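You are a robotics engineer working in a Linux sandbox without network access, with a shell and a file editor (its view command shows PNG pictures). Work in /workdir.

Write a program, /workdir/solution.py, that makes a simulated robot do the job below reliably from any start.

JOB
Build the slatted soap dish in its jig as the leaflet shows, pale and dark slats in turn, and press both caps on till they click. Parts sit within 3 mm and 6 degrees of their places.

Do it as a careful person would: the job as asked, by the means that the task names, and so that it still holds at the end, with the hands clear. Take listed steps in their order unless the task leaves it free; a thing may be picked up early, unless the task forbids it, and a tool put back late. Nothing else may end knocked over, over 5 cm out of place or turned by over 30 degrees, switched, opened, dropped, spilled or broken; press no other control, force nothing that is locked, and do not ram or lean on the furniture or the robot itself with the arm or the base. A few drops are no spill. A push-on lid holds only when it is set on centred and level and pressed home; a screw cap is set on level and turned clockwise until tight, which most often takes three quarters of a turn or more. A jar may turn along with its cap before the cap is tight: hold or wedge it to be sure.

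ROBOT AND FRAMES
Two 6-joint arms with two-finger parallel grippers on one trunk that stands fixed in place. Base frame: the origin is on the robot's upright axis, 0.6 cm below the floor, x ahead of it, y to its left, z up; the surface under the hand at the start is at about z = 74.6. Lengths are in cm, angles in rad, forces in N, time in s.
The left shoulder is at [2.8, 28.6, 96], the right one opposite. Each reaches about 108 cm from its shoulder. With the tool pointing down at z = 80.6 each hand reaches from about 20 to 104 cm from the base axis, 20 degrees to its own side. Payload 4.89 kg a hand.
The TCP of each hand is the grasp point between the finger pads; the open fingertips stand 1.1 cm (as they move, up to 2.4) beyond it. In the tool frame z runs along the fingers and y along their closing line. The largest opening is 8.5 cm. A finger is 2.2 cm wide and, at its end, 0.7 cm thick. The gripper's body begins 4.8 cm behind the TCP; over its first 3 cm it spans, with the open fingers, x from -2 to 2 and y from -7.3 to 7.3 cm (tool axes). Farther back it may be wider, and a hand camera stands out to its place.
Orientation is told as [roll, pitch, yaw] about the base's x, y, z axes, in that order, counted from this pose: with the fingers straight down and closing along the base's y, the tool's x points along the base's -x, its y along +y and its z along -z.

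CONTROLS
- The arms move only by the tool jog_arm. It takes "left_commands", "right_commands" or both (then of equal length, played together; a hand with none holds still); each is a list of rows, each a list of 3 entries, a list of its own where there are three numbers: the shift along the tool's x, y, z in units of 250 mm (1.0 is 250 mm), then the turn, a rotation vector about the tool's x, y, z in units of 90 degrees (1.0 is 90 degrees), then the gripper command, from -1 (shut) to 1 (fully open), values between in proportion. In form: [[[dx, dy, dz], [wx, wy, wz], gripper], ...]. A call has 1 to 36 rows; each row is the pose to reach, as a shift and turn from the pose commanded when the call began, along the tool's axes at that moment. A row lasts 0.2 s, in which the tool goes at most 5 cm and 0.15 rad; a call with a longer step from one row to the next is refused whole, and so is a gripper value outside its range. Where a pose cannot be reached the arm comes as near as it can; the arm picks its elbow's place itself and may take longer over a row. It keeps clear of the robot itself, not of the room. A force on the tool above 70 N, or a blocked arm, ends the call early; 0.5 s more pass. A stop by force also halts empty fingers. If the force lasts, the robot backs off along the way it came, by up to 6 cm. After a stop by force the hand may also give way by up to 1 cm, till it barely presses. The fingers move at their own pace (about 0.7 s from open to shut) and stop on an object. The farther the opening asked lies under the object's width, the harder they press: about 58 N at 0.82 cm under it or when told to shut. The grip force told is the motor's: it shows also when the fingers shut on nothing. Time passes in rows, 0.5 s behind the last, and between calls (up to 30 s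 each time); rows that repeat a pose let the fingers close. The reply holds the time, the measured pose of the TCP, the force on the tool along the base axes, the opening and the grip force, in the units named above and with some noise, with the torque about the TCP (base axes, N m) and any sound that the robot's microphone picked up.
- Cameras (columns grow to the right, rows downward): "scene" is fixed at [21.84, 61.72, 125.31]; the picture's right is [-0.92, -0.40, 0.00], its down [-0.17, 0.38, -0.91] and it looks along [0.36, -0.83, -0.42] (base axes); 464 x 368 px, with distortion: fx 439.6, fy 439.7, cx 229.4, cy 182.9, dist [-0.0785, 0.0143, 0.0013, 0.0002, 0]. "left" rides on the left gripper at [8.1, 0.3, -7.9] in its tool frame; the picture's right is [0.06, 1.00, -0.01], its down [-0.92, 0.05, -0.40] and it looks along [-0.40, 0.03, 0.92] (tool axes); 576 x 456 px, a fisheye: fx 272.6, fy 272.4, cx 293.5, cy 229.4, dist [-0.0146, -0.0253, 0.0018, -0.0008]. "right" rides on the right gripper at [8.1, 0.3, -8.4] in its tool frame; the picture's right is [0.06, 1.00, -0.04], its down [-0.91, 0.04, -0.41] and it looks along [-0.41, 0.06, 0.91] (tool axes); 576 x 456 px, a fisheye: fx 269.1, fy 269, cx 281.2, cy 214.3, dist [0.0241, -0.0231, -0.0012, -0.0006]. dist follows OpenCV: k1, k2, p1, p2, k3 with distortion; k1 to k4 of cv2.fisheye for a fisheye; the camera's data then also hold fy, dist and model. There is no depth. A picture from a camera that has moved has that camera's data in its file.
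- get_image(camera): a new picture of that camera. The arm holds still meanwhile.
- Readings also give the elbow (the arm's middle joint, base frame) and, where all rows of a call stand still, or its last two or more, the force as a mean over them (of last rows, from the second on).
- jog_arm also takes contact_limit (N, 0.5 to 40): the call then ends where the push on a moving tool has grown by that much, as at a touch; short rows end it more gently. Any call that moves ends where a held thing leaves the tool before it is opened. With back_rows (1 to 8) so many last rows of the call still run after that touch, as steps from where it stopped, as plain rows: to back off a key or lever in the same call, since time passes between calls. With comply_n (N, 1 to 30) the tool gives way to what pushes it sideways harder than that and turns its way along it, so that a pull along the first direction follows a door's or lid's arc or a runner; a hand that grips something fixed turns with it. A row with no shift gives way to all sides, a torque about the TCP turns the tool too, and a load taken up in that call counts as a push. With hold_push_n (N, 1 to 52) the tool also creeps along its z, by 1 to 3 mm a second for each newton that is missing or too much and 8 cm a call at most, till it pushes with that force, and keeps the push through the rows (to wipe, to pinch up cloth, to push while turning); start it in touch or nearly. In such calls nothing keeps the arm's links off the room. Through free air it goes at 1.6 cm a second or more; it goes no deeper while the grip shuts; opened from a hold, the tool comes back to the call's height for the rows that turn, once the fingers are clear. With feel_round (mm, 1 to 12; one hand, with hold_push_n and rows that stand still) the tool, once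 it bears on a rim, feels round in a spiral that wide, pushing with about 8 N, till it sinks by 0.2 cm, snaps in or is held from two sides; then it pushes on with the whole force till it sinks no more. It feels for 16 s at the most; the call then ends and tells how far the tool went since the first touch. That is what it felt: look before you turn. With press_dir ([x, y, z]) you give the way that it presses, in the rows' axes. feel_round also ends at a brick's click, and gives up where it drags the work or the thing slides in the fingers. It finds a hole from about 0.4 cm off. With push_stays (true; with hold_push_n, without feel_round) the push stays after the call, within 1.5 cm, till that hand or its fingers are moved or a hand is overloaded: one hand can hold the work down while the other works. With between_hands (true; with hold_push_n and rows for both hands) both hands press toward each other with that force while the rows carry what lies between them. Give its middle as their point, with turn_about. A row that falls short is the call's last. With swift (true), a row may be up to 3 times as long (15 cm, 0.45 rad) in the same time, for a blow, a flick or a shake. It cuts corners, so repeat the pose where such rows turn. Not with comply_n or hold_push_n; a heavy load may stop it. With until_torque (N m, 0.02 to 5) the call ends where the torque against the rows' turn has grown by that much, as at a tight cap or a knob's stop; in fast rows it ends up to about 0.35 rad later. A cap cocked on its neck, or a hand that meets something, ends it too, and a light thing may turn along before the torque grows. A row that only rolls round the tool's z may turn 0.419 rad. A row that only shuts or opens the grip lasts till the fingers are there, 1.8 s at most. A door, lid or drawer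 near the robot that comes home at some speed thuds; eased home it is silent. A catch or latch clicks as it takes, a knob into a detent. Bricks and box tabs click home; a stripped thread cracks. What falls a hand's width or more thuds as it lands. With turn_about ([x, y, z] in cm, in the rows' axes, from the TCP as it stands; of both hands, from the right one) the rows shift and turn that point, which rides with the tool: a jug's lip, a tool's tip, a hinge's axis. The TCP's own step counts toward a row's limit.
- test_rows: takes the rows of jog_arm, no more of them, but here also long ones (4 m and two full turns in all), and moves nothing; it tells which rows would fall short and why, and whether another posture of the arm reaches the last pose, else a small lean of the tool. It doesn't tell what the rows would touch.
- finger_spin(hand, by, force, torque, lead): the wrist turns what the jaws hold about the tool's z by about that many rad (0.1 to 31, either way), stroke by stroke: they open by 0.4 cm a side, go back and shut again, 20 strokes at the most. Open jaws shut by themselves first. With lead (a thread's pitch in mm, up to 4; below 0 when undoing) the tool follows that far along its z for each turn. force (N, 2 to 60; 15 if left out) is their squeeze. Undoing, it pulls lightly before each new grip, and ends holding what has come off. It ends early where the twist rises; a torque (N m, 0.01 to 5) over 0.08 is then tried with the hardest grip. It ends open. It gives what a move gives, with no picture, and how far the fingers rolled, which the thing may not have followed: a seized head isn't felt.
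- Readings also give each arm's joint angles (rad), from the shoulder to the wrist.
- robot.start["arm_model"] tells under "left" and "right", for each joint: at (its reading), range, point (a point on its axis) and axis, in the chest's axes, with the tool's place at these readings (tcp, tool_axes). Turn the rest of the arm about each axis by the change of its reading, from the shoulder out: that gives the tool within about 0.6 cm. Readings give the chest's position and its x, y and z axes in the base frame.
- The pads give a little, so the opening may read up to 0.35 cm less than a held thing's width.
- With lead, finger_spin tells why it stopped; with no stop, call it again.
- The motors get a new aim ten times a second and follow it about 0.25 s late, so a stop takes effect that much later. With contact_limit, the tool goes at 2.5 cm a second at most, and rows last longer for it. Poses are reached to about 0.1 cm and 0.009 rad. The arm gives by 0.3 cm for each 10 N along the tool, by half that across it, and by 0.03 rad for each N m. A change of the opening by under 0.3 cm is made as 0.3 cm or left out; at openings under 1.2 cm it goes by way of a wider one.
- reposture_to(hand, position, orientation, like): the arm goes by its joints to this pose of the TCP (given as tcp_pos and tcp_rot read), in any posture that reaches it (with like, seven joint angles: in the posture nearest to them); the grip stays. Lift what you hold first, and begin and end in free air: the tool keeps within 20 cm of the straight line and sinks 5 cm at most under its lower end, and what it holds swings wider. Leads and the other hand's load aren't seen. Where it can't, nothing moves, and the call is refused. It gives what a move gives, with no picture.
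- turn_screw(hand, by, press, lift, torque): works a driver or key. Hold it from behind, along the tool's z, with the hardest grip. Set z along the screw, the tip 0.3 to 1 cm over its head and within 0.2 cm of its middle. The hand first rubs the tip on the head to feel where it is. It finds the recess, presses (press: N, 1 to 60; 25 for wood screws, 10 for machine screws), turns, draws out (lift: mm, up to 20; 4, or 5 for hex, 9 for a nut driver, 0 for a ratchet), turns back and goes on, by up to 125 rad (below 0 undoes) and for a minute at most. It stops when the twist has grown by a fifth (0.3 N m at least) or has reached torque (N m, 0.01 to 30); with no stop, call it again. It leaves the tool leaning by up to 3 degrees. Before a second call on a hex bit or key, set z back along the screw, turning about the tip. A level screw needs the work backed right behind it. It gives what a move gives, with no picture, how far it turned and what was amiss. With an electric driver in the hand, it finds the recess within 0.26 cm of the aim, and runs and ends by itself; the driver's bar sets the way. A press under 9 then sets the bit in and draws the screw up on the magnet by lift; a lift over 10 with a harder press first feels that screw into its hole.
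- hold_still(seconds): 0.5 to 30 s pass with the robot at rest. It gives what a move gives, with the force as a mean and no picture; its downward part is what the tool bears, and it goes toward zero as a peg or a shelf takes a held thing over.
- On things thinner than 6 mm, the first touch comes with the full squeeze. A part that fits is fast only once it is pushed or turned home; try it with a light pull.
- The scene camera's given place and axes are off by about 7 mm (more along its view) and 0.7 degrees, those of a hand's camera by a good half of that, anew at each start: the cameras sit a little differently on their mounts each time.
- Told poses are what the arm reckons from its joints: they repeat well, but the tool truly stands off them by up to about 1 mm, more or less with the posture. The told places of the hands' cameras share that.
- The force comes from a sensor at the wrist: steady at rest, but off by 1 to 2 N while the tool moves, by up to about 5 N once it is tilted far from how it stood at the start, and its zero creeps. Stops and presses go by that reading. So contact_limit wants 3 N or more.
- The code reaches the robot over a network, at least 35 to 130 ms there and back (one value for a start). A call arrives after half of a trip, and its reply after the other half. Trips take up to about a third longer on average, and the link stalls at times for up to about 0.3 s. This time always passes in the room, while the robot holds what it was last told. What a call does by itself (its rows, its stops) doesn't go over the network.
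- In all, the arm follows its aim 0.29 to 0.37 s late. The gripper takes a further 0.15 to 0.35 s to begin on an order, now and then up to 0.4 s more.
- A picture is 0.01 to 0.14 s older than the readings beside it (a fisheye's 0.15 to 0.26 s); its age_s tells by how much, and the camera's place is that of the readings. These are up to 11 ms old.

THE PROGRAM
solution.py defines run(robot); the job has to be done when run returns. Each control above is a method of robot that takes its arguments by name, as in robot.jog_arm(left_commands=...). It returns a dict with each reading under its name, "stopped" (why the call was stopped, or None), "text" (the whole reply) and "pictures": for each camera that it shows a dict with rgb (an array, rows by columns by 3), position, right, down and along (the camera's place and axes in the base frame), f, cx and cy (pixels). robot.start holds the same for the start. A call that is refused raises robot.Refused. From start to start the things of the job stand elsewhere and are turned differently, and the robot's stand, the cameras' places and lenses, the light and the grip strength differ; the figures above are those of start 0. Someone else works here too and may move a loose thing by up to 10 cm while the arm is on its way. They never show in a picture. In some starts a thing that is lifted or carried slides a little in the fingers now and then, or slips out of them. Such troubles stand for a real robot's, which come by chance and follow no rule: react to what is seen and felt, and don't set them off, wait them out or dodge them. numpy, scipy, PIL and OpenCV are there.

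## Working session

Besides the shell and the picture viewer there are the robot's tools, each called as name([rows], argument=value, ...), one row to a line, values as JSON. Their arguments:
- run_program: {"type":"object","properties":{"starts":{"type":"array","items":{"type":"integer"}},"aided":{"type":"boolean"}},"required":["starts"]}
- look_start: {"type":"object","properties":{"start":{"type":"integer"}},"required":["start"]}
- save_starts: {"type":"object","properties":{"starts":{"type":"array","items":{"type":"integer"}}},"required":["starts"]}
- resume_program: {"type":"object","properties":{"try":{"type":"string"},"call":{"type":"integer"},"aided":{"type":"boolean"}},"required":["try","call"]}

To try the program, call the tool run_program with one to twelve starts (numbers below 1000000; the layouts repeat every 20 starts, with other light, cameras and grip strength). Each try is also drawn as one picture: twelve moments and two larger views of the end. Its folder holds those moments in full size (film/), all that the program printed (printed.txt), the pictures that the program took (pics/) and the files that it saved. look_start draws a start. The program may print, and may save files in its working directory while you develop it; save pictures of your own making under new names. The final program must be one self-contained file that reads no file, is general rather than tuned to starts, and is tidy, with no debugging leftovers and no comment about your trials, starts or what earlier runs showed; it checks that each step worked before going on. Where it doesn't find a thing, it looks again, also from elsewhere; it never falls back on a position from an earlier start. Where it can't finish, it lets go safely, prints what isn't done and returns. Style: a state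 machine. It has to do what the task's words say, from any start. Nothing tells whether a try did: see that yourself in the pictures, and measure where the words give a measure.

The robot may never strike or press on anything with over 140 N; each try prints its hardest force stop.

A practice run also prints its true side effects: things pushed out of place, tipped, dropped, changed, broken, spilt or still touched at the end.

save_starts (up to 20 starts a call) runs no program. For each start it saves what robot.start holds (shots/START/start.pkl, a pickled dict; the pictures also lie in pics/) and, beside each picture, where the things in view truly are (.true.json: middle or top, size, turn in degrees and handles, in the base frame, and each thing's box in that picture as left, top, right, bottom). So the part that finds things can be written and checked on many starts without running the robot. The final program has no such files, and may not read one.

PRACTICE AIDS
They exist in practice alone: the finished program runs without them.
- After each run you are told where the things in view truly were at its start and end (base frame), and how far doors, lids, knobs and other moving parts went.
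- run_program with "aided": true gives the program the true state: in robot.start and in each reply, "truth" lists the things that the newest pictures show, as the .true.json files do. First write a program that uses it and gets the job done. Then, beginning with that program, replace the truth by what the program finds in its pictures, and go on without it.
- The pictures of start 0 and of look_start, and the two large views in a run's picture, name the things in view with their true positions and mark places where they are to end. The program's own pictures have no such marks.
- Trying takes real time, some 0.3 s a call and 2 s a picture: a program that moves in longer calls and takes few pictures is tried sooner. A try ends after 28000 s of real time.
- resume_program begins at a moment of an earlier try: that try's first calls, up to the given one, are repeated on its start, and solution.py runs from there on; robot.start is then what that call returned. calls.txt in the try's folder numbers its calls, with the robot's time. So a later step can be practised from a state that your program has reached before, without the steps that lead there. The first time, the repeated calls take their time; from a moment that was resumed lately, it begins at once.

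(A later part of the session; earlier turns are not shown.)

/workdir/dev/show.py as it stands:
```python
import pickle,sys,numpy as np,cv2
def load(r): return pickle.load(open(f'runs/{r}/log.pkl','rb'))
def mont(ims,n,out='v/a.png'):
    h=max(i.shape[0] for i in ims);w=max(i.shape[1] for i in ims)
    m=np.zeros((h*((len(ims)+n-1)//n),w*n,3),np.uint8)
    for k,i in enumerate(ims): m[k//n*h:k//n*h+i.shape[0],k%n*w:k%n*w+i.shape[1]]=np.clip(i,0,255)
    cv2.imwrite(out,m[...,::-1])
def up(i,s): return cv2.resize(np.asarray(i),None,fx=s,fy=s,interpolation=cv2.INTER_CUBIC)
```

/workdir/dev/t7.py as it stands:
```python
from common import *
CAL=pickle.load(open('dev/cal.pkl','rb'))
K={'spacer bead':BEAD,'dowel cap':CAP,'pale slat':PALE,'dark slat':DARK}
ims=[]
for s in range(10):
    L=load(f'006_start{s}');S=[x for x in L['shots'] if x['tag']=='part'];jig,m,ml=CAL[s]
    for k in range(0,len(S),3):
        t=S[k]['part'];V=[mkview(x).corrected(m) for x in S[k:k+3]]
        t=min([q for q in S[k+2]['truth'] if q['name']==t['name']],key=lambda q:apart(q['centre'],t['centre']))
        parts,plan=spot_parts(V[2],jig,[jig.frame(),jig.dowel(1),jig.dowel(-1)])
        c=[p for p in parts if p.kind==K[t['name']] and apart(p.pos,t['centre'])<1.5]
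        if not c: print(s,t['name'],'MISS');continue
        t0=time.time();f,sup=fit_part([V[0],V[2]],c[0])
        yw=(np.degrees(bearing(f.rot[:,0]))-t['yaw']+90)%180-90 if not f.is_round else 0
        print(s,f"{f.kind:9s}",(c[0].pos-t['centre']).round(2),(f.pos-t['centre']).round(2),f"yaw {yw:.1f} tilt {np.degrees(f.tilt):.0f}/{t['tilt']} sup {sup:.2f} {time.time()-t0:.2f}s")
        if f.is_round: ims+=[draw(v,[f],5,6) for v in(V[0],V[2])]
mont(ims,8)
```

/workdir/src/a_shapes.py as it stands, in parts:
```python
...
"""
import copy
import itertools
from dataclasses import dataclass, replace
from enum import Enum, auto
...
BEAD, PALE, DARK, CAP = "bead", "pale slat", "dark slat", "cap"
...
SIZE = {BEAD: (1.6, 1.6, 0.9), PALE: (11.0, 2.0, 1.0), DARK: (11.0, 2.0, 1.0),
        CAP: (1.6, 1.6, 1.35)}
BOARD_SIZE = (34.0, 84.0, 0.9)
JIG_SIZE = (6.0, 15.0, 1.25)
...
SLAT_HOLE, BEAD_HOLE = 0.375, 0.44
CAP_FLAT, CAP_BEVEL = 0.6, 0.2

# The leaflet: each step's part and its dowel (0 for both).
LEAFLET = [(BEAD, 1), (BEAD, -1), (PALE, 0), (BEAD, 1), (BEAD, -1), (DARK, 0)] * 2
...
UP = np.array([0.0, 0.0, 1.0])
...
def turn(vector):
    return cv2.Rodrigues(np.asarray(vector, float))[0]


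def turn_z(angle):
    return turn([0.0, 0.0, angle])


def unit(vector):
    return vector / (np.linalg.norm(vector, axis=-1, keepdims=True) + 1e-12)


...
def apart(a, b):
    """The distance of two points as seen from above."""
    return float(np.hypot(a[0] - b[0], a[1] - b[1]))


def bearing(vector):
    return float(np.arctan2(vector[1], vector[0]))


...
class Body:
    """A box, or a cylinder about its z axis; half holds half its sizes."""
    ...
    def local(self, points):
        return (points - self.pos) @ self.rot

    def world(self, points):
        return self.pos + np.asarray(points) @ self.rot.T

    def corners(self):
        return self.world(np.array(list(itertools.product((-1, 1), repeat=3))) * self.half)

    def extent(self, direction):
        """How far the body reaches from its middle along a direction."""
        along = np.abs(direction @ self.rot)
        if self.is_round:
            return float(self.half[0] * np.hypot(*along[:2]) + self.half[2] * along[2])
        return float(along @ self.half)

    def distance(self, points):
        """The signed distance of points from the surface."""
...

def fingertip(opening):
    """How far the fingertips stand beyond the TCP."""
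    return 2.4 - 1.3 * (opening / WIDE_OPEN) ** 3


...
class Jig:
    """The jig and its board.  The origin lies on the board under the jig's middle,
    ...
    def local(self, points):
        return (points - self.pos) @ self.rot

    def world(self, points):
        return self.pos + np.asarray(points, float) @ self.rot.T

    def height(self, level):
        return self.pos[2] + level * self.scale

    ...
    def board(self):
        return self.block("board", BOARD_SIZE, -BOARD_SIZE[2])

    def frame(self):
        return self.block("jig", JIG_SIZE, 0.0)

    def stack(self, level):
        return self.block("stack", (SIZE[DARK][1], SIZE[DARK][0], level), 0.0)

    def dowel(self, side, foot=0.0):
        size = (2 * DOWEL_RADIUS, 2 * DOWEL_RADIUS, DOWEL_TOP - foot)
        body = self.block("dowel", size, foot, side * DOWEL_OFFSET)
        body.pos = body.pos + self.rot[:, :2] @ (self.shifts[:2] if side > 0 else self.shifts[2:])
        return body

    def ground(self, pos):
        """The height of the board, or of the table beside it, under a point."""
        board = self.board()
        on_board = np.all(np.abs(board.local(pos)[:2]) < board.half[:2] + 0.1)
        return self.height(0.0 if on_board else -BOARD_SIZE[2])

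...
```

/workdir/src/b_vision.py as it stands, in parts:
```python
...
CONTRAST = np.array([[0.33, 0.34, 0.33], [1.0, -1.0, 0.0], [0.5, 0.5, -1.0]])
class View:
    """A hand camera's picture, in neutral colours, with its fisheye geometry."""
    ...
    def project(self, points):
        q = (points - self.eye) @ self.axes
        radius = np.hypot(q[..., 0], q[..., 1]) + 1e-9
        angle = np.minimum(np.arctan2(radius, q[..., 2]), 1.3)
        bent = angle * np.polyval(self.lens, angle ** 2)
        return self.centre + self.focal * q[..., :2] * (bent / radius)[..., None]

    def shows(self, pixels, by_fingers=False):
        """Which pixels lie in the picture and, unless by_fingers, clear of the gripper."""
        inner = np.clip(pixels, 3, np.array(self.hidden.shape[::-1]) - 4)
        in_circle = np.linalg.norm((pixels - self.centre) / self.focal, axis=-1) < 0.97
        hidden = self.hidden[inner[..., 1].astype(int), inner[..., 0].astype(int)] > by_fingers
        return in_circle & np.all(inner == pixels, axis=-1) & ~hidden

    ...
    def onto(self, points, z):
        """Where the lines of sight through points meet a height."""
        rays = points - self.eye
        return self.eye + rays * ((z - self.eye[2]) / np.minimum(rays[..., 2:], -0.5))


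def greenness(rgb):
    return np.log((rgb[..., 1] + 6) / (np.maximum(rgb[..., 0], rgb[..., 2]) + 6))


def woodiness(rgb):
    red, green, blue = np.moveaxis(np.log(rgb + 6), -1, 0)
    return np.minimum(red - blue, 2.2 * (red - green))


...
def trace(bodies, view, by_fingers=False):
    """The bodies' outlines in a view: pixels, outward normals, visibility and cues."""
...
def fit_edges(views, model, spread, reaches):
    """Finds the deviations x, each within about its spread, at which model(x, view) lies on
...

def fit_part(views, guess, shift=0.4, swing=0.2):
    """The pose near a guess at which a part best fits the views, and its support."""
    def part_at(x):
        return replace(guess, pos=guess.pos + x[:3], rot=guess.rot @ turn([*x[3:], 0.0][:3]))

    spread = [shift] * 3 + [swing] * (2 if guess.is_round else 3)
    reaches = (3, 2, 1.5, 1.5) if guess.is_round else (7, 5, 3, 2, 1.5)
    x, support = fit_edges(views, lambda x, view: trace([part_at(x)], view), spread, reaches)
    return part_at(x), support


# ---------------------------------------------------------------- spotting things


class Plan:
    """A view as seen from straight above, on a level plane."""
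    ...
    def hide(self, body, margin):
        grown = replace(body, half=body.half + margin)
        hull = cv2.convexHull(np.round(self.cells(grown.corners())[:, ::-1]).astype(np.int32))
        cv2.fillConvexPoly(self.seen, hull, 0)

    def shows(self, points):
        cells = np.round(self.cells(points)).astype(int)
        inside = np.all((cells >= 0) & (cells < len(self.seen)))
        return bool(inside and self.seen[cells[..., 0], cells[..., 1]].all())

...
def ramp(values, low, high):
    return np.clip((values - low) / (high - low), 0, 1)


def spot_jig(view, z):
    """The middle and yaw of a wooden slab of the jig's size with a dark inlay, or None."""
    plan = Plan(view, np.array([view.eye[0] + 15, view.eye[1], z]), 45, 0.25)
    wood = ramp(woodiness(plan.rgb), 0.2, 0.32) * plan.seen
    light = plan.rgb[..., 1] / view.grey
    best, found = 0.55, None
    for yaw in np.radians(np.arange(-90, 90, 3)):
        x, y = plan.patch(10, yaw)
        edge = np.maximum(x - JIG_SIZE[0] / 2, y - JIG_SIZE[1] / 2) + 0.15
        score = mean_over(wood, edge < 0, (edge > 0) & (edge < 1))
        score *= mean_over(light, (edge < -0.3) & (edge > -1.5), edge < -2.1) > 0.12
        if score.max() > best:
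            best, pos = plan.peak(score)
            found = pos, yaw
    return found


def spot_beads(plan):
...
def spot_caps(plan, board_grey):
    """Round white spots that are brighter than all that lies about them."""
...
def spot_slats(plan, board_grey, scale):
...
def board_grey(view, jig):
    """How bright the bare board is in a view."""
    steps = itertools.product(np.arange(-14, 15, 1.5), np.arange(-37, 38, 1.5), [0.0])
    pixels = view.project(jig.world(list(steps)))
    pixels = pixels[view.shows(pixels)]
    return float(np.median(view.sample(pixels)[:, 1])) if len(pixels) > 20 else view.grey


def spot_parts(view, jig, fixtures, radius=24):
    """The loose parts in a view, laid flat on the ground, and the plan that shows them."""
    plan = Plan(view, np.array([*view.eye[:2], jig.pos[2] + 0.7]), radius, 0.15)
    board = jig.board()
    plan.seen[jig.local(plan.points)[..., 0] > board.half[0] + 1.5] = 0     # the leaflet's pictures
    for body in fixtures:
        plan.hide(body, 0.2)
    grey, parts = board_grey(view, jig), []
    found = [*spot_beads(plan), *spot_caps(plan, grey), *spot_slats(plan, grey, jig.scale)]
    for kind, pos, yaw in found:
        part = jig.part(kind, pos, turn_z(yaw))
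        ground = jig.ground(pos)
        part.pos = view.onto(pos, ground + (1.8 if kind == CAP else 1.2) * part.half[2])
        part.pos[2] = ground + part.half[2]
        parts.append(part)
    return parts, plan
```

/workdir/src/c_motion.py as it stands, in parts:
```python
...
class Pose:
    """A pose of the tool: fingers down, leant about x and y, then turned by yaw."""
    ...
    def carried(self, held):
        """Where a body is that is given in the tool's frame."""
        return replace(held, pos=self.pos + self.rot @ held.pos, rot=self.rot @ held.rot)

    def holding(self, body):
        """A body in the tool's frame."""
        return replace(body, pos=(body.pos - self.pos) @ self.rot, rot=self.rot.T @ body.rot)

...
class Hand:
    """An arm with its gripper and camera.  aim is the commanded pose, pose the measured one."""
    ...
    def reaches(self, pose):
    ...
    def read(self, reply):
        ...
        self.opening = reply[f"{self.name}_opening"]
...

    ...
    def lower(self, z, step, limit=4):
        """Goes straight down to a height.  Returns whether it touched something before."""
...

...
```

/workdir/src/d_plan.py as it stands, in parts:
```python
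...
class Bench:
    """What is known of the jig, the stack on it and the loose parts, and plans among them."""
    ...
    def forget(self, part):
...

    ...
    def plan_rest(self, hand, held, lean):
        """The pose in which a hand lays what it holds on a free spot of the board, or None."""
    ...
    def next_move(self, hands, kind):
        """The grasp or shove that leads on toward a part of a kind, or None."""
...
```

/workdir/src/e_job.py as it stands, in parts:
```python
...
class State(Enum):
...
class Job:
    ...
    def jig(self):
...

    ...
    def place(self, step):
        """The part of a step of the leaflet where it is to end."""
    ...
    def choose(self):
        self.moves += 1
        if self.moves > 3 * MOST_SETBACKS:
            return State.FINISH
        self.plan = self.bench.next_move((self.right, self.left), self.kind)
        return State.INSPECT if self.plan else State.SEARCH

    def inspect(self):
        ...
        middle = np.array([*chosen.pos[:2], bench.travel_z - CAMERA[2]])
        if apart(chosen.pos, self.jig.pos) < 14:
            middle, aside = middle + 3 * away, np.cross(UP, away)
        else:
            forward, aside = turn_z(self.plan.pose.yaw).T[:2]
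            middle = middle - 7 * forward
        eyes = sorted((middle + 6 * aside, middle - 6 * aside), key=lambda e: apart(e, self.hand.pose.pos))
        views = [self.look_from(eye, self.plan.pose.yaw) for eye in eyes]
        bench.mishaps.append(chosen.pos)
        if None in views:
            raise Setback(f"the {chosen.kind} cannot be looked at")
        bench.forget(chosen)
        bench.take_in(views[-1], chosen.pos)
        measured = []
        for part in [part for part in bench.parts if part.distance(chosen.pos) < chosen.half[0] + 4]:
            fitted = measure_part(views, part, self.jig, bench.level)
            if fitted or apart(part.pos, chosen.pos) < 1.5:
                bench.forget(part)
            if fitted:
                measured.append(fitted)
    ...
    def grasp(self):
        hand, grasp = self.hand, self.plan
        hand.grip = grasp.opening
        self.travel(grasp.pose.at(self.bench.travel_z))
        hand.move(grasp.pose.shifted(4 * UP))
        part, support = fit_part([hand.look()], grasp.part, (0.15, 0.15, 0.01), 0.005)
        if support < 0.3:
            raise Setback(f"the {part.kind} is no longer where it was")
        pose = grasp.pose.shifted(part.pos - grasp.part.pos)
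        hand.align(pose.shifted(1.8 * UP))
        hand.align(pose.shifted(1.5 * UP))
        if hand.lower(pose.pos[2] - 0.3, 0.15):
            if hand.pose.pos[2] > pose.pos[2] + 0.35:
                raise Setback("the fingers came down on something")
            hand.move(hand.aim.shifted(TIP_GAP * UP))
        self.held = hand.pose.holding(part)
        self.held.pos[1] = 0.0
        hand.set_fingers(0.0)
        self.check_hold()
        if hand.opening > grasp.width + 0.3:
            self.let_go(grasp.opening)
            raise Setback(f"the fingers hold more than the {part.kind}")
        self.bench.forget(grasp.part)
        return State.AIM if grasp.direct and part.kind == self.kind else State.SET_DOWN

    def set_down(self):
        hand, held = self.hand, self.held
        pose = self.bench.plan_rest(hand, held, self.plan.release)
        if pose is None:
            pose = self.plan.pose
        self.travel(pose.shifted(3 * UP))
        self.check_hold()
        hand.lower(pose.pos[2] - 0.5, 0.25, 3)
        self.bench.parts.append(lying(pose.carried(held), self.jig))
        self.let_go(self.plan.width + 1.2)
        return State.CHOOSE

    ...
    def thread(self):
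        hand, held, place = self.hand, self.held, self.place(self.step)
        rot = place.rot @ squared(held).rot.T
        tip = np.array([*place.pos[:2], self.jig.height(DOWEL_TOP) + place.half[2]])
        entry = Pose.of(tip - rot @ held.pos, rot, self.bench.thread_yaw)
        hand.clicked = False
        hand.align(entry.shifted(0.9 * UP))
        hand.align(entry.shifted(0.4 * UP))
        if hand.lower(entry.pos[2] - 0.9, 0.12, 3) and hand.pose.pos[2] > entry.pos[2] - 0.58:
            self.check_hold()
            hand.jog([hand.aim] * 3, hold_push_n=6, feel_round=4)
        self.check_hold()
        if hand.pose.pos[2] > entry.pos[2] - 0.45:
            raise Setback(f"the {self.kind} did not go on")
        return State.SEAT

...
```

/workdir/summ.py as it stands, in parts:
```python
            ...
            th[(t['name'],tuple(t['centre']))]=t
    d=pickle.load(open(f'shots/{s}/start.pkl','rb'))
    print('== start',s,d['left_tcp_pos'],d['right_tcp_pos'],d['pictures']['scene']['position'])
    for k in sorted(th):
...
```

```bash
cd /workdir; python - <<'E'
s=open('src/a_shapes.py').read()
s=s.replace("import copy\n","import copy\nimport functools\n")
old=s[s.index("    def ground(self, pos):"):]
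s=s.replace(old,'''    def leaflet(self):
        """A slab that holds the leaflet wherever it leans behind the board."""
        rot = self.rot @ turn([0.0, LEAFLET_LEAN, 0.0])
        foot = self.world([BOARD_SIZE[0] * self.scale / 2 + 1.8, 0.0, -BOARD_SIZE[2]])
        return Body("leaflet", foot + rot @ [5.0, 0.0, 17.0], rot, np.array([5.0, 33.0, 17.0]))

    def ground(self, pos):
        """The height of the jig, the board or the table under a point."""
        for body in (self.frame(), self.board()):
            if np.all(np.abs(body.local(pos)[:2]) < body.half[:2] + 0.1):
                return body.pos[2] + body.half[2]
        return self.height(-BOARD_SIZE[2])

    def part(self, kind, pos, rot):
        return Body(kind, np.array(pos, float), rot, np.array(SIZE[kind]) * self.scale / 2)

    def laid(self, kind, pos, yaw):
        """A part that lies flat on the ground under a point."""
        z = self.ground(pos) + SIZE[kind][2] * self.scale / 2
        return self.part(kind, [pos[0], pos[1], z], turn_z(yaw))
''')
s=s.replace("CAP_FLAT, CAP_BEVEL = 0.6, 0.2\n","CAP_FLAT, CAP_BEVEL = 0.6, 0.2\nLEAFLET_LEAN = 0.6\n")
s=s.replace('''def fingertip(''','''def alike(a, b):
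    """Whether two sightings may be of one part that has not moved."""
    parallel = a.is_round or abs(np.sin(bearing(a.rot[:, 0]) - bearing(b.rot[:, 0]))) < 0.12
    return a.kind == b.kind and apart(a.pos, b.pos) < 0.6 and parallel


def fingertip(''')
open('src/a_shapes.py','w').write(s)

s=open('src/b_vision.py').read()
s=s.replace("def fit_part(views, guess, shift=0.4, swing=0.2):","def fit_part(views, guess, shift, swing):").replace("spread = [shift] * 3 + [swing]","spread = list(shift) + [swing]")
s=s.replace('"""The middle and yaw of a wooden slab of the jig\'s size with a dark inlay, or None."""','"""The jig, seen as a wooden slab with a dark inlay and its top at a height, or None."""')
s=s.replace("found = pos, yaw\n","found = Jig(pos - JIG_SIZE[2] * UP, yaw, 0.97)\n")
s=s.replace('''

# ---------------------------------------------------------------- spotting things
''','''

def measure_held(view, expected):
    """Where the part in the fingers is, or None if it is not seen to lie square in them."""
    def fitted(down):
        def part_at(x):
            return replace(expected, pos=expected.pos + view.tool @ (x[:3] + down * UP),
                           rot=turn(view.tool @ x[3:]) @ expected.rot)

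        spread = [0.3, 0.08, 0.005 if expected.is_round else 0.2, 0.01, 0.05, 0.015]
        x, support = fit_edges([view], lambda x, _: trace([part_at(x)], view, True), spread,
                               (6, 4, 3, 2, 1.5))
        return part_at(x), support

    part, support = max(map(fitted, (0.0, 0.3, 0.6, 0.9, -0.3)), key=lambda fit: fit[1])
    if support < 0.42:
        return None
    if part.is_round:
        # Its distance hardly shows; where it seems nearer to the camera's side, it has slid down.
        ray = (part.pos - view.eye) @ view.tool
        shift = (part.pos - expected.pos) @ view.tool
        part.pos = part.pos + view.tool @ ray * max(-shift[2] / ray[2], (0.08 - shift[0]) / ray[0])
    return part


def shows_part(view, place):
    """Whether a view shows a part in its place on the stack."""
    if place.kind != BEAD:
        return fit_part([view], place, (0.1, 0.1, 0.05), 0.02)[1] > 0.3
    facing = bearing(place.local(view.eye))
    side = [turn_z(facing + angle) @ [0.9 * place.half[0], 0.0, z]
            for angle in np.linspace(-0.8, 0.8, 7) for z in (0.1, 0.25, 0.4)]
    return np.median(greenness(view.colours(place.world(side)))) > 0.08


# ---------------------------------------------------------------- spotting things
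''')
old=s[s.index("def spot_parts("):]
s=s.replace(old,'''def spot_parts(view, jig, tower, middle, radius=20):
    """The loose parts about a point, taken to lie flat, and the plan that shows them."""
    plan = Plan(view, np.array([*middle[:2], jig.pos[2] + 0.7]), radius, 0.15)
    plan.seen[jig.local(plan.points)[..., 0] > jig.board().half[0] + 2] = 0     # the leaflet's pictures
    for body in tower:
        plan.hide(body, 0.15)
    grey = board_grey(view, jig)
    found = [*spot_beads(plan), *spot_caps(plan, grey)]
    plan.hide(jig.frame(), 0.2)
    found += spot_slats(plan, grey, jig.scale)
    parts = []
    for kind, pos, yaw in found:
        seen_at = SIZE[kind][2] * (0.9 if kind == CAP else 0.6)
        part = jig.laid(kind, view.onto(pos, jig.ground(pos) + seen_at), yaw)
        whole = np.abs(part.corners() - middle)[:, :2].max() < radius - 1
        if whole and view.shows(view.project(part.corners())).all():
            parts.append(part)
    return parts, plan


# ---------------------------------------------------------------- measuring a loose part


def top_point(views, part, heights):
    """The point on the last view's line of sight to a part at which two views agree best."""
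    def mismatch(point):
        a, b = (Plan(view, point, part.half[0] + 0.4, part.half[0] / 12).rgb for view in views)
        return np.abs(a / a.mean() - b / b.mean()).mean()

    return min((views[-1].onto(part.pos, z) for z in heights), key=mismatch)


def misfit(plan, part):
    """How much of a plan is left unexplained by a bead or cap that is lit from above."""
    def solid(points):
        x, y, z = np.moveaxis(part.local(points), -1, 0)
        bore = BEAD_HOLE - np.hypot(x, y)
        if part.kind == CAP:
            bevel = (np.hypot(x, y) + z + CAP_BEVEL - part.half[1:].sum()) * 0.7
            bore = np.maximum(np.minimum(bore, 0.2 - z), bevel)
        return np.maximum(part.distance(points), bore)

    rays = unit(plan.points - plan.view.eye)
    points = plan.points - 1.6 * rays
    for _ in range(20):
        points = points + np.minimum(solid(points), 0.5)[..., None] * rays
    hit = solid(points) < 0.02
    light = np.clip((solid(points + 0.03 * UP) - solid(points)) / 0.03, 0, 1)
    shapes = [cv2.GaussianBlur(np.float32(shape), (0, 0), 1.0) for shape in (hit, hit * light)]
    terms = np.stack([np.ones(hit.shape), *shapes], -1).reshape(-1, 3)
    colours = plan.rgb.reshape(-1, 3) @ CONTRAST.T / plan.view.grey
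    return np.abs(colours - terms @ np.linalg.lstsq(terms, colours, rcond=None)[0]).mean()


def measure_round(views, spotted, top, jig):
    """Tries a bead or cap upright, on its side and upside down."""
    on_side = turn([0.0, np.pi / 2, 0.0])
    headings = np.radians(np.arange(0, 360 if spotted.kind == CAP else 180, 30))
    rots = [np.eye(3), *(turn_z(heading) @ on_side for heading in headings)]
    rots += [on_side @ on_side] * (spotted.kind == CAP)
    plans, fits = [Plan(view, top, 1.5, 0.08) for view in views], []
    for rot in rots:
        guess = replace(spotted, rot=rot)
        foot = top[2] - 2 * guess.extent(UP)
        grounded = abs(foot - jig.ground(top)) < 0.9
        z = (jig.ground(top) if grounded else foot) + guess.extent(UP)
        guess.pos = np.array([top[0], top[1], z])
        part, support = fit_part(views, guess, (0.3, 0.3, 0.05 if grounded else 0.3), 0.1)
        if abs(rot[2, 2]) > 0.5:
            part.rot = rot
        doubt = 1.0 if rot is rots[0] else 1.1
        fits.append((doubt * sum(misfit(plan, part) for plan in plans), part, support))
    _, part, support = min(fits, key=lambda fit: fit[0])
    return part if support > 0.3 else None


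def measure_slat(views, spotted, top):
    """Tries a slat flat, leaning and on its edge."""
    raised = replace(spotted, pos=top - spotted.half[2] * UP)
    leans = [(0, 0), (0, 0.15), (0, -0.15), (0.3, 0), (-0.3, 0), (np.pi / 2, 0)]
    guesses = [spotted] + [replace(raised, rot=raised.rot @ turn([*lean, 0])) for lean in leans]
    guesses[-1].pos = top - spotted.half[1] * UP
    best, best_support = None, 0.5
    for guess in guesses:
        part, support = fit_part(views, guess, (0.4, 0.4, 0.4), 0.15)
        if support > best_support:
            best, best_support = part, support + 0.03
        if best_support > 0.88:
            break
    if best and best.tilt < 0.08:
        best.rot = turn_z(bearing(best.rot[:, 0])) @ turn([0, -np.arcsin(best.rot[2, 0]), 0])
    return best


def measure_part(views, spotted, jig, level):
    """The pose of a spotted part from two views, or None if they do not bear it out."""
    highest = level if apart(spotted.pos, jig.pos) < 10 else 1.0
    top = top_point(views, spotted, jig.height(np.arange(-0.4, highest + 2, 0.15)))
    if spotted.is_round:
        return measure_round(views, spotted, top, jig)
    return measure_slat(views, spotted, top)
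''')
open('src/b_vision.py','w').write(s)

s=open('src/e_job.py').read()
s=s.replace("squared(held).rot.T","held.rot.T").replace("lying(pose.carried(held), self.jig)","self.jig.laid(held.kind, pose.carried(held).pos, pose.yaw)")
s=s.replace('''        self.held.pos[1] = 0.0
''','''        self.held.pos[1] = 0.0
        if grasp.direct:
            self.held.rot = DOWN
''')
s=s.replace('''        bench.mishaps.append(chosen.pos)
        if None in views:
''','''        if None in views:
            bench.mishaps.append(chosen.pos)
''').replace('''self.kind)
        if self.plan is None or self.plan.part not in measured''','''self.kind)
        bench.mishaps.append(chosen.pos)
        if self.plan is None or self.plan.part not in measured''')
open('src/e_job.py','w').write(s)
E
cat > dev/common.py <<'E'
import sys,time,glob;sys.path.insert(0,'dev')
from show import *
open('/tmp/all.py','w').write(''.join(open(f).read() for f in sorted(glob.glob('src/*.py'))))
exec(compile(open('/tmp/all.py').read(),'/tmp/all.py','exec'),sys.modules[__name__].__dict__)
np.set_printoptions(precision=3,suppress=True,linewidth=200)
K={'spacer bead':BEAD,'dowel cap':CAP,'pale slat':PALE,'dark slat':DARK}
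def mkview(sh):
    return View(sh['pic'],sh['p'],sh['R'],sh['open'])
def draw(view,bodies,sc=4,pad=12,fingers=False,gain=1.0):
    px,n,seen,_=trace(bodies,view,fingers)
    lo=np.maximum(px.min(0).astype(int)-pad,0);hi=px.max(0).astype(int)+pad
    im=up(view.rgb[lo[1]:hi[1],lo[0]:hi[0]]*gain,sc).clip(0,255).astype(np.uint8).copy()
    for p,m in zip(px[seen],n[seen]):
        q=(p-lo+0.5)*sc-0.5
        cv2.circle(im,tuple(np.round(q*16).astype(int)),14,(255,0,255),-1,cv2.LINE_AA,4)
    return im
E
python - <<'E'
s=open('/workdir/dev/t7.py').read()
s=s.replace("spot_parts(V[2],jig,[jig.frame(),jig.dowel(1),jig.dowel(-1)])","spot_parts(V[2],jig,[jig.dowel(1),jig.dowel(-1)],np.array(t['centre']))")
s=s.replace("f,sup=fit_part([V[0],V[2]],c[0])","f=measure_part([V[0],V[2]],c[0],jig,1.6);sup=0")
s=s.replace('        print(s,f"{f.kind','        if np.abs(f.pos-t["centre"]).max()>0.12 or f.tilt>.05 or s==0: print(s,f"{f.kind')
open('/workdir/dev/t7.py','w').write(s)
E
python dev/t7.py
```

```text
0 bead      [-0.03 -0.02 -0.04] [-0.02  0.   -0.07] yaw 0.0 tilt 0/0 sup 0.00 0.23s
0 cap       [-0.09 -0.03 -0.04] [-0.07 -0.06 -0.04] yaw 0.0 tilt 0/0 sup 0.00 0.49s
0 pale slat [-0.    0.01 -0.02] [-0.05 -0.02 -0.1 ] yaw 0.4 tilt 0/0 sup 0.00 0.05sTraceback (most recent call last):
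  File "/workdir/dev/t7.py", line 14, in <module>
    yw=(np.degrees(bearing(f.rot[:,0]))-t['yaw']+90)%180-90 if not f.is_round else 0
                                                                   ^^^^^^^^^^
AttributeError: 'NoneType' object has no attribute 'is_round'
```

```bash
cd /workdir; sed -i 's/^        yw=(np/        if f is None: print(s,c[0].kind,"NONE",c[0].pos,t,top_point([V[0],V[2]],c[0],jig.height(np.arange(-.4,3,.15))));mont([draw(v,[c[0]],3,25) for v in V],3,"v\/b.png");continue\n        yw=(np/' dev/t7.py; python dev/t7.py
```

```text
0 bead      [-0.03 -0.02 -0.04] [-0.02  0.   -0.07] yaw 0.0 tilt 0/0 sup 0.00 0.20s
0 cap       [-0.09 -0.03 -0.04] [-0.07 -0.06 -0.04] yaw 0.0 tilt 0/0 sup 0.00 0.42s
0 pale slat [-0.    0.01 -0.02] [-0.05 -0.02 -0.1 ] yaw 0.4 tilt 0/0 sup 0.00 0.04s
0 dark slat NONE [ 46.756 -45.396  75.106] {'name': 'dark slat', 'centre': [46.1, -45.7, 75.9], 'size': [10.8, 2.0, 1.0], 'yaw': 136.0, 'tilt': 9, 'foot_top_z': [74.6, 77.1]} [ 46.756 -45.396  75.106]
7 pale slat [ 0.29  0.08 -0.57] [ 0.08 -0.06 -0.04] yaw 0.1 tilt 9/9 sup 0.00 0.04s
8 cap       [-0.07  0.02 -0.04] [-0.04  0.12 -0.07] yaw 0.0 tilt 0/0 sup 0.00 0.41s
9 pale slat [ 0.1   0.   -0.06] [ 0.01 -0.03 -0.14] yaw 0.4 tilt 0/0 sup 0.00 0.04s
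```

View /workdir/v/b.png

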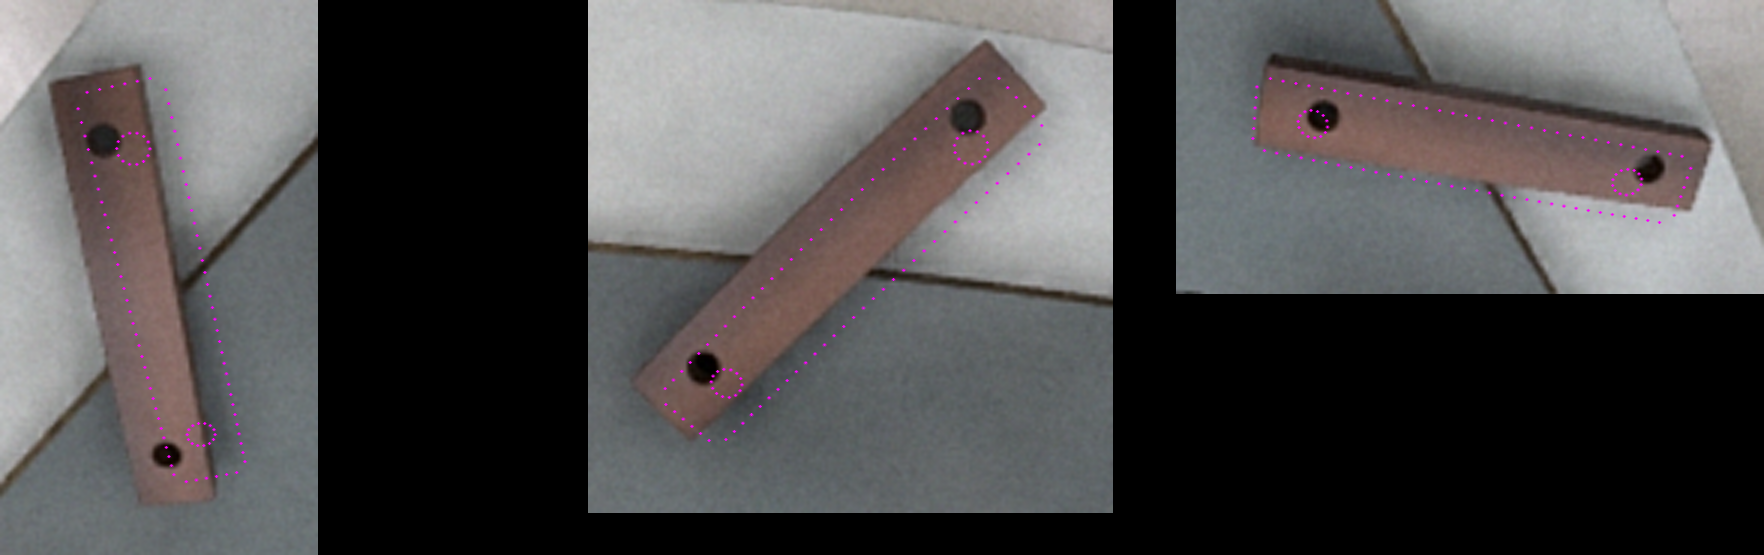

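```bash
cd /workdir; python - <<'E'
s=open('src/b_vision.py').read()
old=s[s.index("    def mismatch(point):"):s.index("    return min((views[-1].onto")]
s=s.replace(old,'''    steps = [np.linspace(-half - 0.6, half + 0.6, 25) for half in part.half[:2]]
    patch = np.array(list(itertools.product(*steps, [0.0]))) @ part.rot.T

    def tint(rgb):
        if part.kind == CAP:
            return ramp(rgb.min(-1) / rgb.min(-1).max(), 0.6, 0.9)
        return ramp(greenness(rgb), 0.05, 0.22) if part.kind == BEAD else ramp(woodiness(rgb), 0.1, 0.25)

    def mismatch(point):
        first, second = (tint(view.colours(point + patch)) for view in views)
        return -np.minimum(first, second).sum() / (np.maximum(first, second).sum() + 1)

''')
open('src/b_vision.py','w').write(s)
E
python dev/t7.py
cat > dev/tail.py <<'E'


# ---- dev harness (not part of the final program)
import pickle as _pk, traceback as _tb, time as _tm
_K={'spacer bead':BEAD,'dowel cap':CAP,'pale slat':PALE,'dark slat':DARK}
np.set_printoptions(precision=2,suppress=True,linewidth=200)
class _Spy:
    def __init__(s,r): s.r=r;s.start=r.start;s.Refused=r.Refused;s.log=[];s.truth=[];s.lines=[];s.clock=0;s.state=''
    def __getattr__(s,n):
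        def f(**kw):
            if _HOOK: kw=_HOOK(s,n,kw) or kw
            d=getattr(s.r,n)(**kw);s.log.append((n,kw,d,s.state))
            if d.get('truth') and n=='get_image': s.truth=d['truth']
            s.clock=d.get('clock',s.clock)
            if n=='jog_arm' and (d['stopped'] and 'as much as' not in d['stopped'] or d.get('heard') or 'feel_round' in kw):
                s.lines.append(f"      #{len(s.log)} {d['stopped']} heard={d.get('heard')} {'feel' if 'feel_round' in kw else ''}")
            return d
        return f
_HOOK=None
def _wrap(job,spy,name):
    f=getattr(job,name)
    def g():
        spy.state=name;t0=_tm.process_time();n0=len(spy.log);r=None
        try:
            r=f();return r
        except Setback as e:
            r=e;raise
        finally:
            m=f"#{n0+1} t{spy.clock:.0f} s{job.step+1} {name}->{getattr(r,'name',r)} {_tm.process_time()-t0:.1f}s"
            p=job.plan;h=job.hand
            def near(b):
                c=[t for t in spy.truth if _K.get(t['name'])==b.kind]
                if not c: return ''
                t=min(c,key=lambda t:np.linalg.norm(b.pos-t['centre']))
                return f" err{(b.pos-t['centre'])@h.pose.rot} tilt {np.degrees(b.tilt):.0f}/{t['tilt']}"
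            if name in('choose','inspect') and p: m+=f" {type(p).__name__} {p.hand.name} {p.part.kind} {job.jig.local(p.part.pos)} c{p.cost:.1f} yaw{p.pose.yaw:.1f} lean{np.array(p.pose.lean)} dir={getattr(p,'direct','')}"
            if name=='inspect' and p: m+=near(p.part)
            if name in('grasp','aim') and job.held: m+=f" held{job.held.pos} op{h.opening}"
            if name=='aim' and job.held: m+=near(h.pose.carried(job.held))
            if name=='search': m+=' '+str({k:sum(q.kind==k for q in job.bench.parts) for k in SIZE})
            if name in('thread','seat','press'): m+=' '+' '.join(f"{d[h.name+'_tcp_pos'][2]-job.jig.pos[2]:.2f}/{d[h.name+'_wrist_force'][2]:.0f}{'*' if d['stopped'] else ''}" for n,k,d,_ in spy.log[n0:] if n=='jog_arm')
            spy.lines.append(m)
    setattr(job,name,g)
def run(robot):
    spy=_Spy(robot);job=Job(spy);spy.job=job
    for st in State:
        if st is not State.END: _wrap(job,spy,st.name.lower())
    try: job.run()
    except Exception: print(_tb.format_exc())
    finally:
        open('trace.txt','w').write('\n'.join(spy.lines)+'\n')
        _pk.dump(dict(start=robot.start,log=spy.log),open('log.pkl','wb'))
E
cat > dev/build.sh <<'E'
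#!/bin/bash
cd /workdir; cat src/*.py > solution.py
for f in "$@"; do cat dev/$f.py >> solution.py; done
python -c "import ast;ast.parse(open('solution.py').read())" && wc -l solution.py
E
chmod +x dev/build.sh; dev/build.sh tail
cat > dev/t10.py <<'E'
# plan all layouts offline from the true part poses
from common import *
import re
class R: pass
txt=open('summ.txt').read().split('== start ')[1:]
for blk in txt:
    s=int(blk.split()[0]);r=R();r.start=pickle.load(open(f'shots/{s}/start.pkl','rb'))
    T=[(m[0].strip(),eval(m[1]),eval(m[2]),float(m[3]),float(m[4]),eval(m[5])) for m in re.findall(r'\n   ([a-z ]+) (\[.*?\]) (\[.*?\]) (\S+) (\S+) (\[.*?\])',blk)]
    J=[t for t in T if 'board' in t[0]][0];sc=J[2][0]/84
    jig=Jig([*J[1][:2],J[5][0]+.9*sc],np.radians(J[3]+90),sc);H=(Hand(r,'right'),Hand(r,'left'));b=Bench(jig,H[0])
    for t in T:
        if t[0] in K:
            p=jig.part(K[t[0]],t[1],turn_z(np.radians(t[3])))
            if t[4]>3:
                c=[replace(p,rot=p.rot@turn(np.radians(t[4])*np.array(a))) for a in([0,1,0],[0,-1,0],[1,0,0],[-1,0,0])]
                p=min(c,key=lambda q:abs(q.pos[2]-q.extent(UP)-t[5][0])+max(jig.ground(k)-k[2] for k in q.corners()))
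            b.parts.append(p)
    out=[];t0=time.time();n=len(b.parts)
    for kind,side in LEAFLET:
        for _ in range(8):
            m=b.next_move(H,kind)
            if not m: out.append('NONE:'+kind);break
            if isinstance(m,Shove): m.part.pos=m.part.pos+m.shift*0.85;out.append('shove:'+m.part.kind);continue
            b.forget(m.part)
            if m.direct and m.part.kind==kind:
                out.append(f'{m.cost:.1f}');break
            h=m.hand;h.pose=h.aim=m.pose;held=m.pose.holding(m.part);p=b.plan_rest(h,held,m.release)
            out.append(f"[{h.name[0]}:{m.part.kind[:4]} c{m.cost:.1f} l{np.round(m.pose.lean,1)} {'NOREST' if p is None else round(apart(p.pos,m.pose.pos))}]")
            if p: q=p.carried(held);b.parts.append(jig.laid(q.kind,q.pos,p.yaw))
        if side==0: b.level+=1.9
    print(s,n,round(apart(jig.pos,H[0].shoulder)),all(H[0].reaches(Pose(jig.dowel(k).pos,b.thread_yaw).at(b.travel_z)) for k in(1,-1)),' '.join(out),f'{time.time()-t0:.1f}s')
E
python dev/t10.py
```

```text
0 bead      [-0.03 -0.02 -0.04] [-0.02  0.   -0.07] yaw 0.0 tilt 0/0 sup 0.00 0.20s
0 cap       [-0.09 -0.03 -0.04] [-0.07 -0.06 -0.04] yaw 0.0 tilt 0/0 sup 0.00 0.41s
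0 pale slat [-0.    0.01 -0.02] [-0.05 -0.02 -0.1 ] yaw 0.4 tilt 0/0 sup 0.00 0.03s
0 dark slat [ 0.66  0.3  -0.79] [-0.05  0.03 -0.07] yaw -0.1 tilt 9/9 sup 0.00 0.06s
7 pale slat [ 0.29  0.08 -0.57] [ 0.08 -0.06 -0.04] yaw 0.1 tilt 9/9 sup 0.00 0.03s
8 cap       [-0.07  0.02 -0.04] [-0.04  0.12 -0.07] yaw 0.0 tilt 0/0 sup 0.00 0.50s
9 pale slat [ 0.1   0.   -0.06] [ 0.01 -0.03 -0.14] yaw 0.4 tilt 0/0 sup 0.00 0.03s
1593 solution.py
0 14 63 True 0.0 0.0 0.0 0.0 0.0 0.0 0.0 0.1 0.1 0.0 2.4 2.8 0.0 0.0 6.6s
1 14 78 True 0.0 0.0 0.0 0.0 0.0 0.0 3.1 [r:bead c3.6 l[ 0.  -0.3] 15] 0.0 0.1 [r:bead c3.6 l[ 0.  -0.3] 10] 0.0 [r:bead c3.6 l[ 0.  -0.3] 10] 0.0 [r:dark c6.0 l[0.  0.4] 14] 0.1 0.0 0.0 11.4s
2 14 77 True 0.0 0.0 0.0 0.0 0.0 0.1 0.1 0.0 0.0 0.0 [r:bead c3.6 l[ 0.  -0.3] 9] 0.0 0.1 0.6 [r:cap c3.6 l[ 0.  -0.3] 7] 0.0 5.3s
3 14 76 True 0.0 0.0 0.1 0.0 0.0 0.1 0.0 [r:bead c3.6 l[ 0.  -0.3] 7] 0.0 0.1 [r:bead c3.6 l[ 0.  -0.3] 10] 0.0 [l:bead c3.0 l[0. 0.] 16] 0.0 0.1 0.1 [r:cap c3.6 l[ 0.  -0.3] 9] 0.0 3.6sTraceback (most recent call last):
  File "/workdir/dev/t10.py", line 9, in <module>
    J=[t for t in T if 'board' in t[0]][0];sc=J[2][0]/84
      ~~~~~~~~~~~~~~~~~~~~~~~~~~~~~~~~~^^^
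IndexError: list index out of range
```

```bash
cd /workdir; wc -l src/*; sed -i "s/^    J=\[t for t in T if 'board'/    if not any('board' in t[0] for t in T) or s<4: continue\n&/" dev/t10.py; python dev/t10.py
```

```text
  195 src/a_shapes.py
  518 src/b_vision.py
  141 src/c_motion.py
  278 src/d_plan.py
  409 src/e_job.py
 1541 total
6 14 79 True 0.6 0.0 0.1 0.0 0.0 0.0 0.3 [r:bead c3.6 l[ 0.  -0.3] 9] 0.0 0.0 [r:bead c3.6 l[ 0.  -0.3] 9] 0.0 NONE:bead 0.2 0.1 0.0 17.4s
8 14 71 True 0.0 0.0 0.0 0.0 0.1 0.2 0.0 0.0 0.0 0.7 [r:bead c3.6 l[ 0.  -0.3] 4] 0.0 0.1 0.7 [r:cap c3.6 l[ 0.  -0.3] 7] 0.0 4.7s
9 14 75 True 0.0 0.1 0.0 0.0 0.0 0.1 0.0 0.0 0.1 [r:bead c3.6 l[ 0.  -0.3] 7] 0.0 [r:bead c4.1 l[ 0.  -0.5] 12] 0.0 0.1 0.0 [r:cap c3.6 l[ 0.  -0.3] 5] 0.0 3.2s
10 14 73 True 0.0 0.0 0.1 0.0 0.0 0.2 0.0 0.0 [r:pale c6.9 l[0.2 0. ] 5] 0.0 0.0 [r:bead c3.6 l[ 0.  -0.3] 8] 0.0 0.2 0.0 0.0 8.6s
11 14 71 True 0.0 0.0 0.1 0.0 0.0 0.1 0.0 0.0 0.1 0.0 [r:bead c3.6 l[ 0.  -0.3] 10] 0.0 0.1 0.0 [r:cap c3.6 l[ 0.  -0.3] 5] 0.0 1.9s
12 14 82 True 0.0 0.0 0.0 0.0 0.1 0.0 0.0 0.1 [r:pale c3.8 l[-0.1  0. ] 8] 0.0 [r:bead c3.6 l[ 0.  -0.3] 9] 0.0 [r:bead c3.6 l[ 0.  -0.3] 8] 0.0 [r:dark c3.8 l[-0.1  0. ] 7] 0.0 0.0 [r:cap c3.6 l[ 0.  -0.3] 13] 0.1 4.9s
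13 14 62 True [r:cap c3.9 l[0. 0.] 7] 0.0 0.1 0.3 0.0 0.0 0.0 0.0 0.0 0.1 0.0 0.0 [r:dark c4.6 l[ 0.  -0.2] 5] 0.1 0.0 0.0 4.3s
14 14 63 True 0.0 0.0 0.1 0.0 0.0 0.1 0.0 0.0 0.0 0.0 0.0 0.0 0.0 0.0 1.7s
15 13 75 True 0.0 0.0 0.0 0.0 0.0 0.1 0.0 0.0 0.0 0.0 1.5 0.1 0.1 NONE:cap 6.2s
17 14 73 True 0.0 0.0 0.0 0.0 0.0 0.0 0.0 0.0 [r:pale c5.0 l[0. 0.] 6] 0.0 0.0 [r:bead c3.6 l[ 0.  -0.3] 11] 0.0 0.0 0.0 0.0 3.6s
18 14 80 True 0.1 0.0 0.0 0.0 0.0 0.1 0.0 0.0 0.0 2.4 [r:bead c4.1 l[ 0.  -0.5] 12] 0.0 [r:dark c3.8 l[0.1 0. ] 4] 0.0 0.1 [r:cap c3.6 l[ 0.  -0.3] 15] 0.0 4.8s
19 14 76 True 0.0 0.0 0.0 0.0 0.0 0.1 0.0 0.0 0.0 0.0 [r:bead c3.6 l[ 0.  -0.3] 5] 0.0 0.1 0.0 [r:cap c3.6 l[ 0.  -0.3] 9] 0.0 3.2s
```

run_program(starts=[34], aided=true)

```text
start 34: the program ran to its end; ended at 764 s after 405 calls; force stops 0; side effects: none; picture: runs/010_start34/film.png
truly, at the start (base frame, cm): spacer bead middle [69.9, -13.0, 74.4], turned -52.0 degrees; spacer bead middle [66.8, -2.0, 74.4], turned -22.0 degrees; pale slat middle [52.9, -42.8, 74.4], turned -76.0 degrees; spacer bead middle [61.6, -6.7, 74.4], turned 19.0 degrees; spacer bead middle [54.8, 10.9, 74.4], turned -66.0 degrees; dark slat middle [57.0, -19.2, 74.4], turned -147.0 degrees; spacer bead middle [63.1, 6.5, 74.4], turned -120.0 degrees; spacer bead middle [52.2, 0.4, 74.4], turned -84.0 degrees; pale slat middle [78.5, -26.5, 74.4], turned -48.0 degrees; spacer bead middle [78.5, -14.7, 74.4], turned 109.0 degrees; spacer bead middle [56.0, -26.2, 74.4], turned 74.0 degrees; dark slat middle [71.9, -56.3, 74.4], turned 88.0 degrees; dowel cap middle [53.9, -2.6, 74.6], turned -12.0 degrees; dowel cap middle [77.4, -11.8, 74.6], turned -88.0 degrees; dowelled slat middle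 [66.9, -24.1, 78.9], turned -89.0 degrees; soap dish work board middle [66.9, -24.1, 74.1], turned -89.0 degrees
truly, at the end (base frame, cm): spacer bead middle [67.0, -27.6, 75.8], turned -50.0 degrees; spacer bead middle [66.9, -20.1, 79.3], turned -68.0 degrees; pale slat middle [66.9, -23.8, 80.2], turned -90.0 degrees; spacer bead middle [67.0, -27.6, 77.6], turned 20.0 degrees; spacer bead middle [67.0, -27.5, 81.1], turned -66.0 degrees; dark slat middle [66.9, -23.9, 78.5], turned -89.0 degrees; spacer bead middle [66.9, -20.1, 81.1], turned -119.0 degrees; spacer bead middle [67.0, -27.5, 79.3], turned -104.0 degrees; pale slat middle [66.9, -23.9, 76.7], turned -90.0 degrees; spacer bead middle [66.9, -20.1, 77.6], turned 110.0 degrees; spacer bead middle [66.8, -20.2, 75.8], turned 70.0 degrees; dark slat middle [67.0, -23.9, 82.0], turned 91.0 degrees; dowel cap middle [67.0, -27.6, 83.3], turned -12.0 degrees; dowel cap middle [66.9, -20.1, 83.3], turned -88.0 degrees
jig at [ 66.87 -24.01  73.97], scale 0.931
step 1: bead in place
step 2: bead in place
step 3: pale slat in place
step 4: bead in place
step 5: bead in place
step 6: dark slat in place
step 7, GRASP: the bead is no longer where it was
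step 7: bead in place
step 8: bead in place
step 9: pale slat in place
step 10: bead in place
step 11: bead in place
step 12: dark slat in place
step 13: cap in place
step 14: cap in place
The soap dish is built.
```

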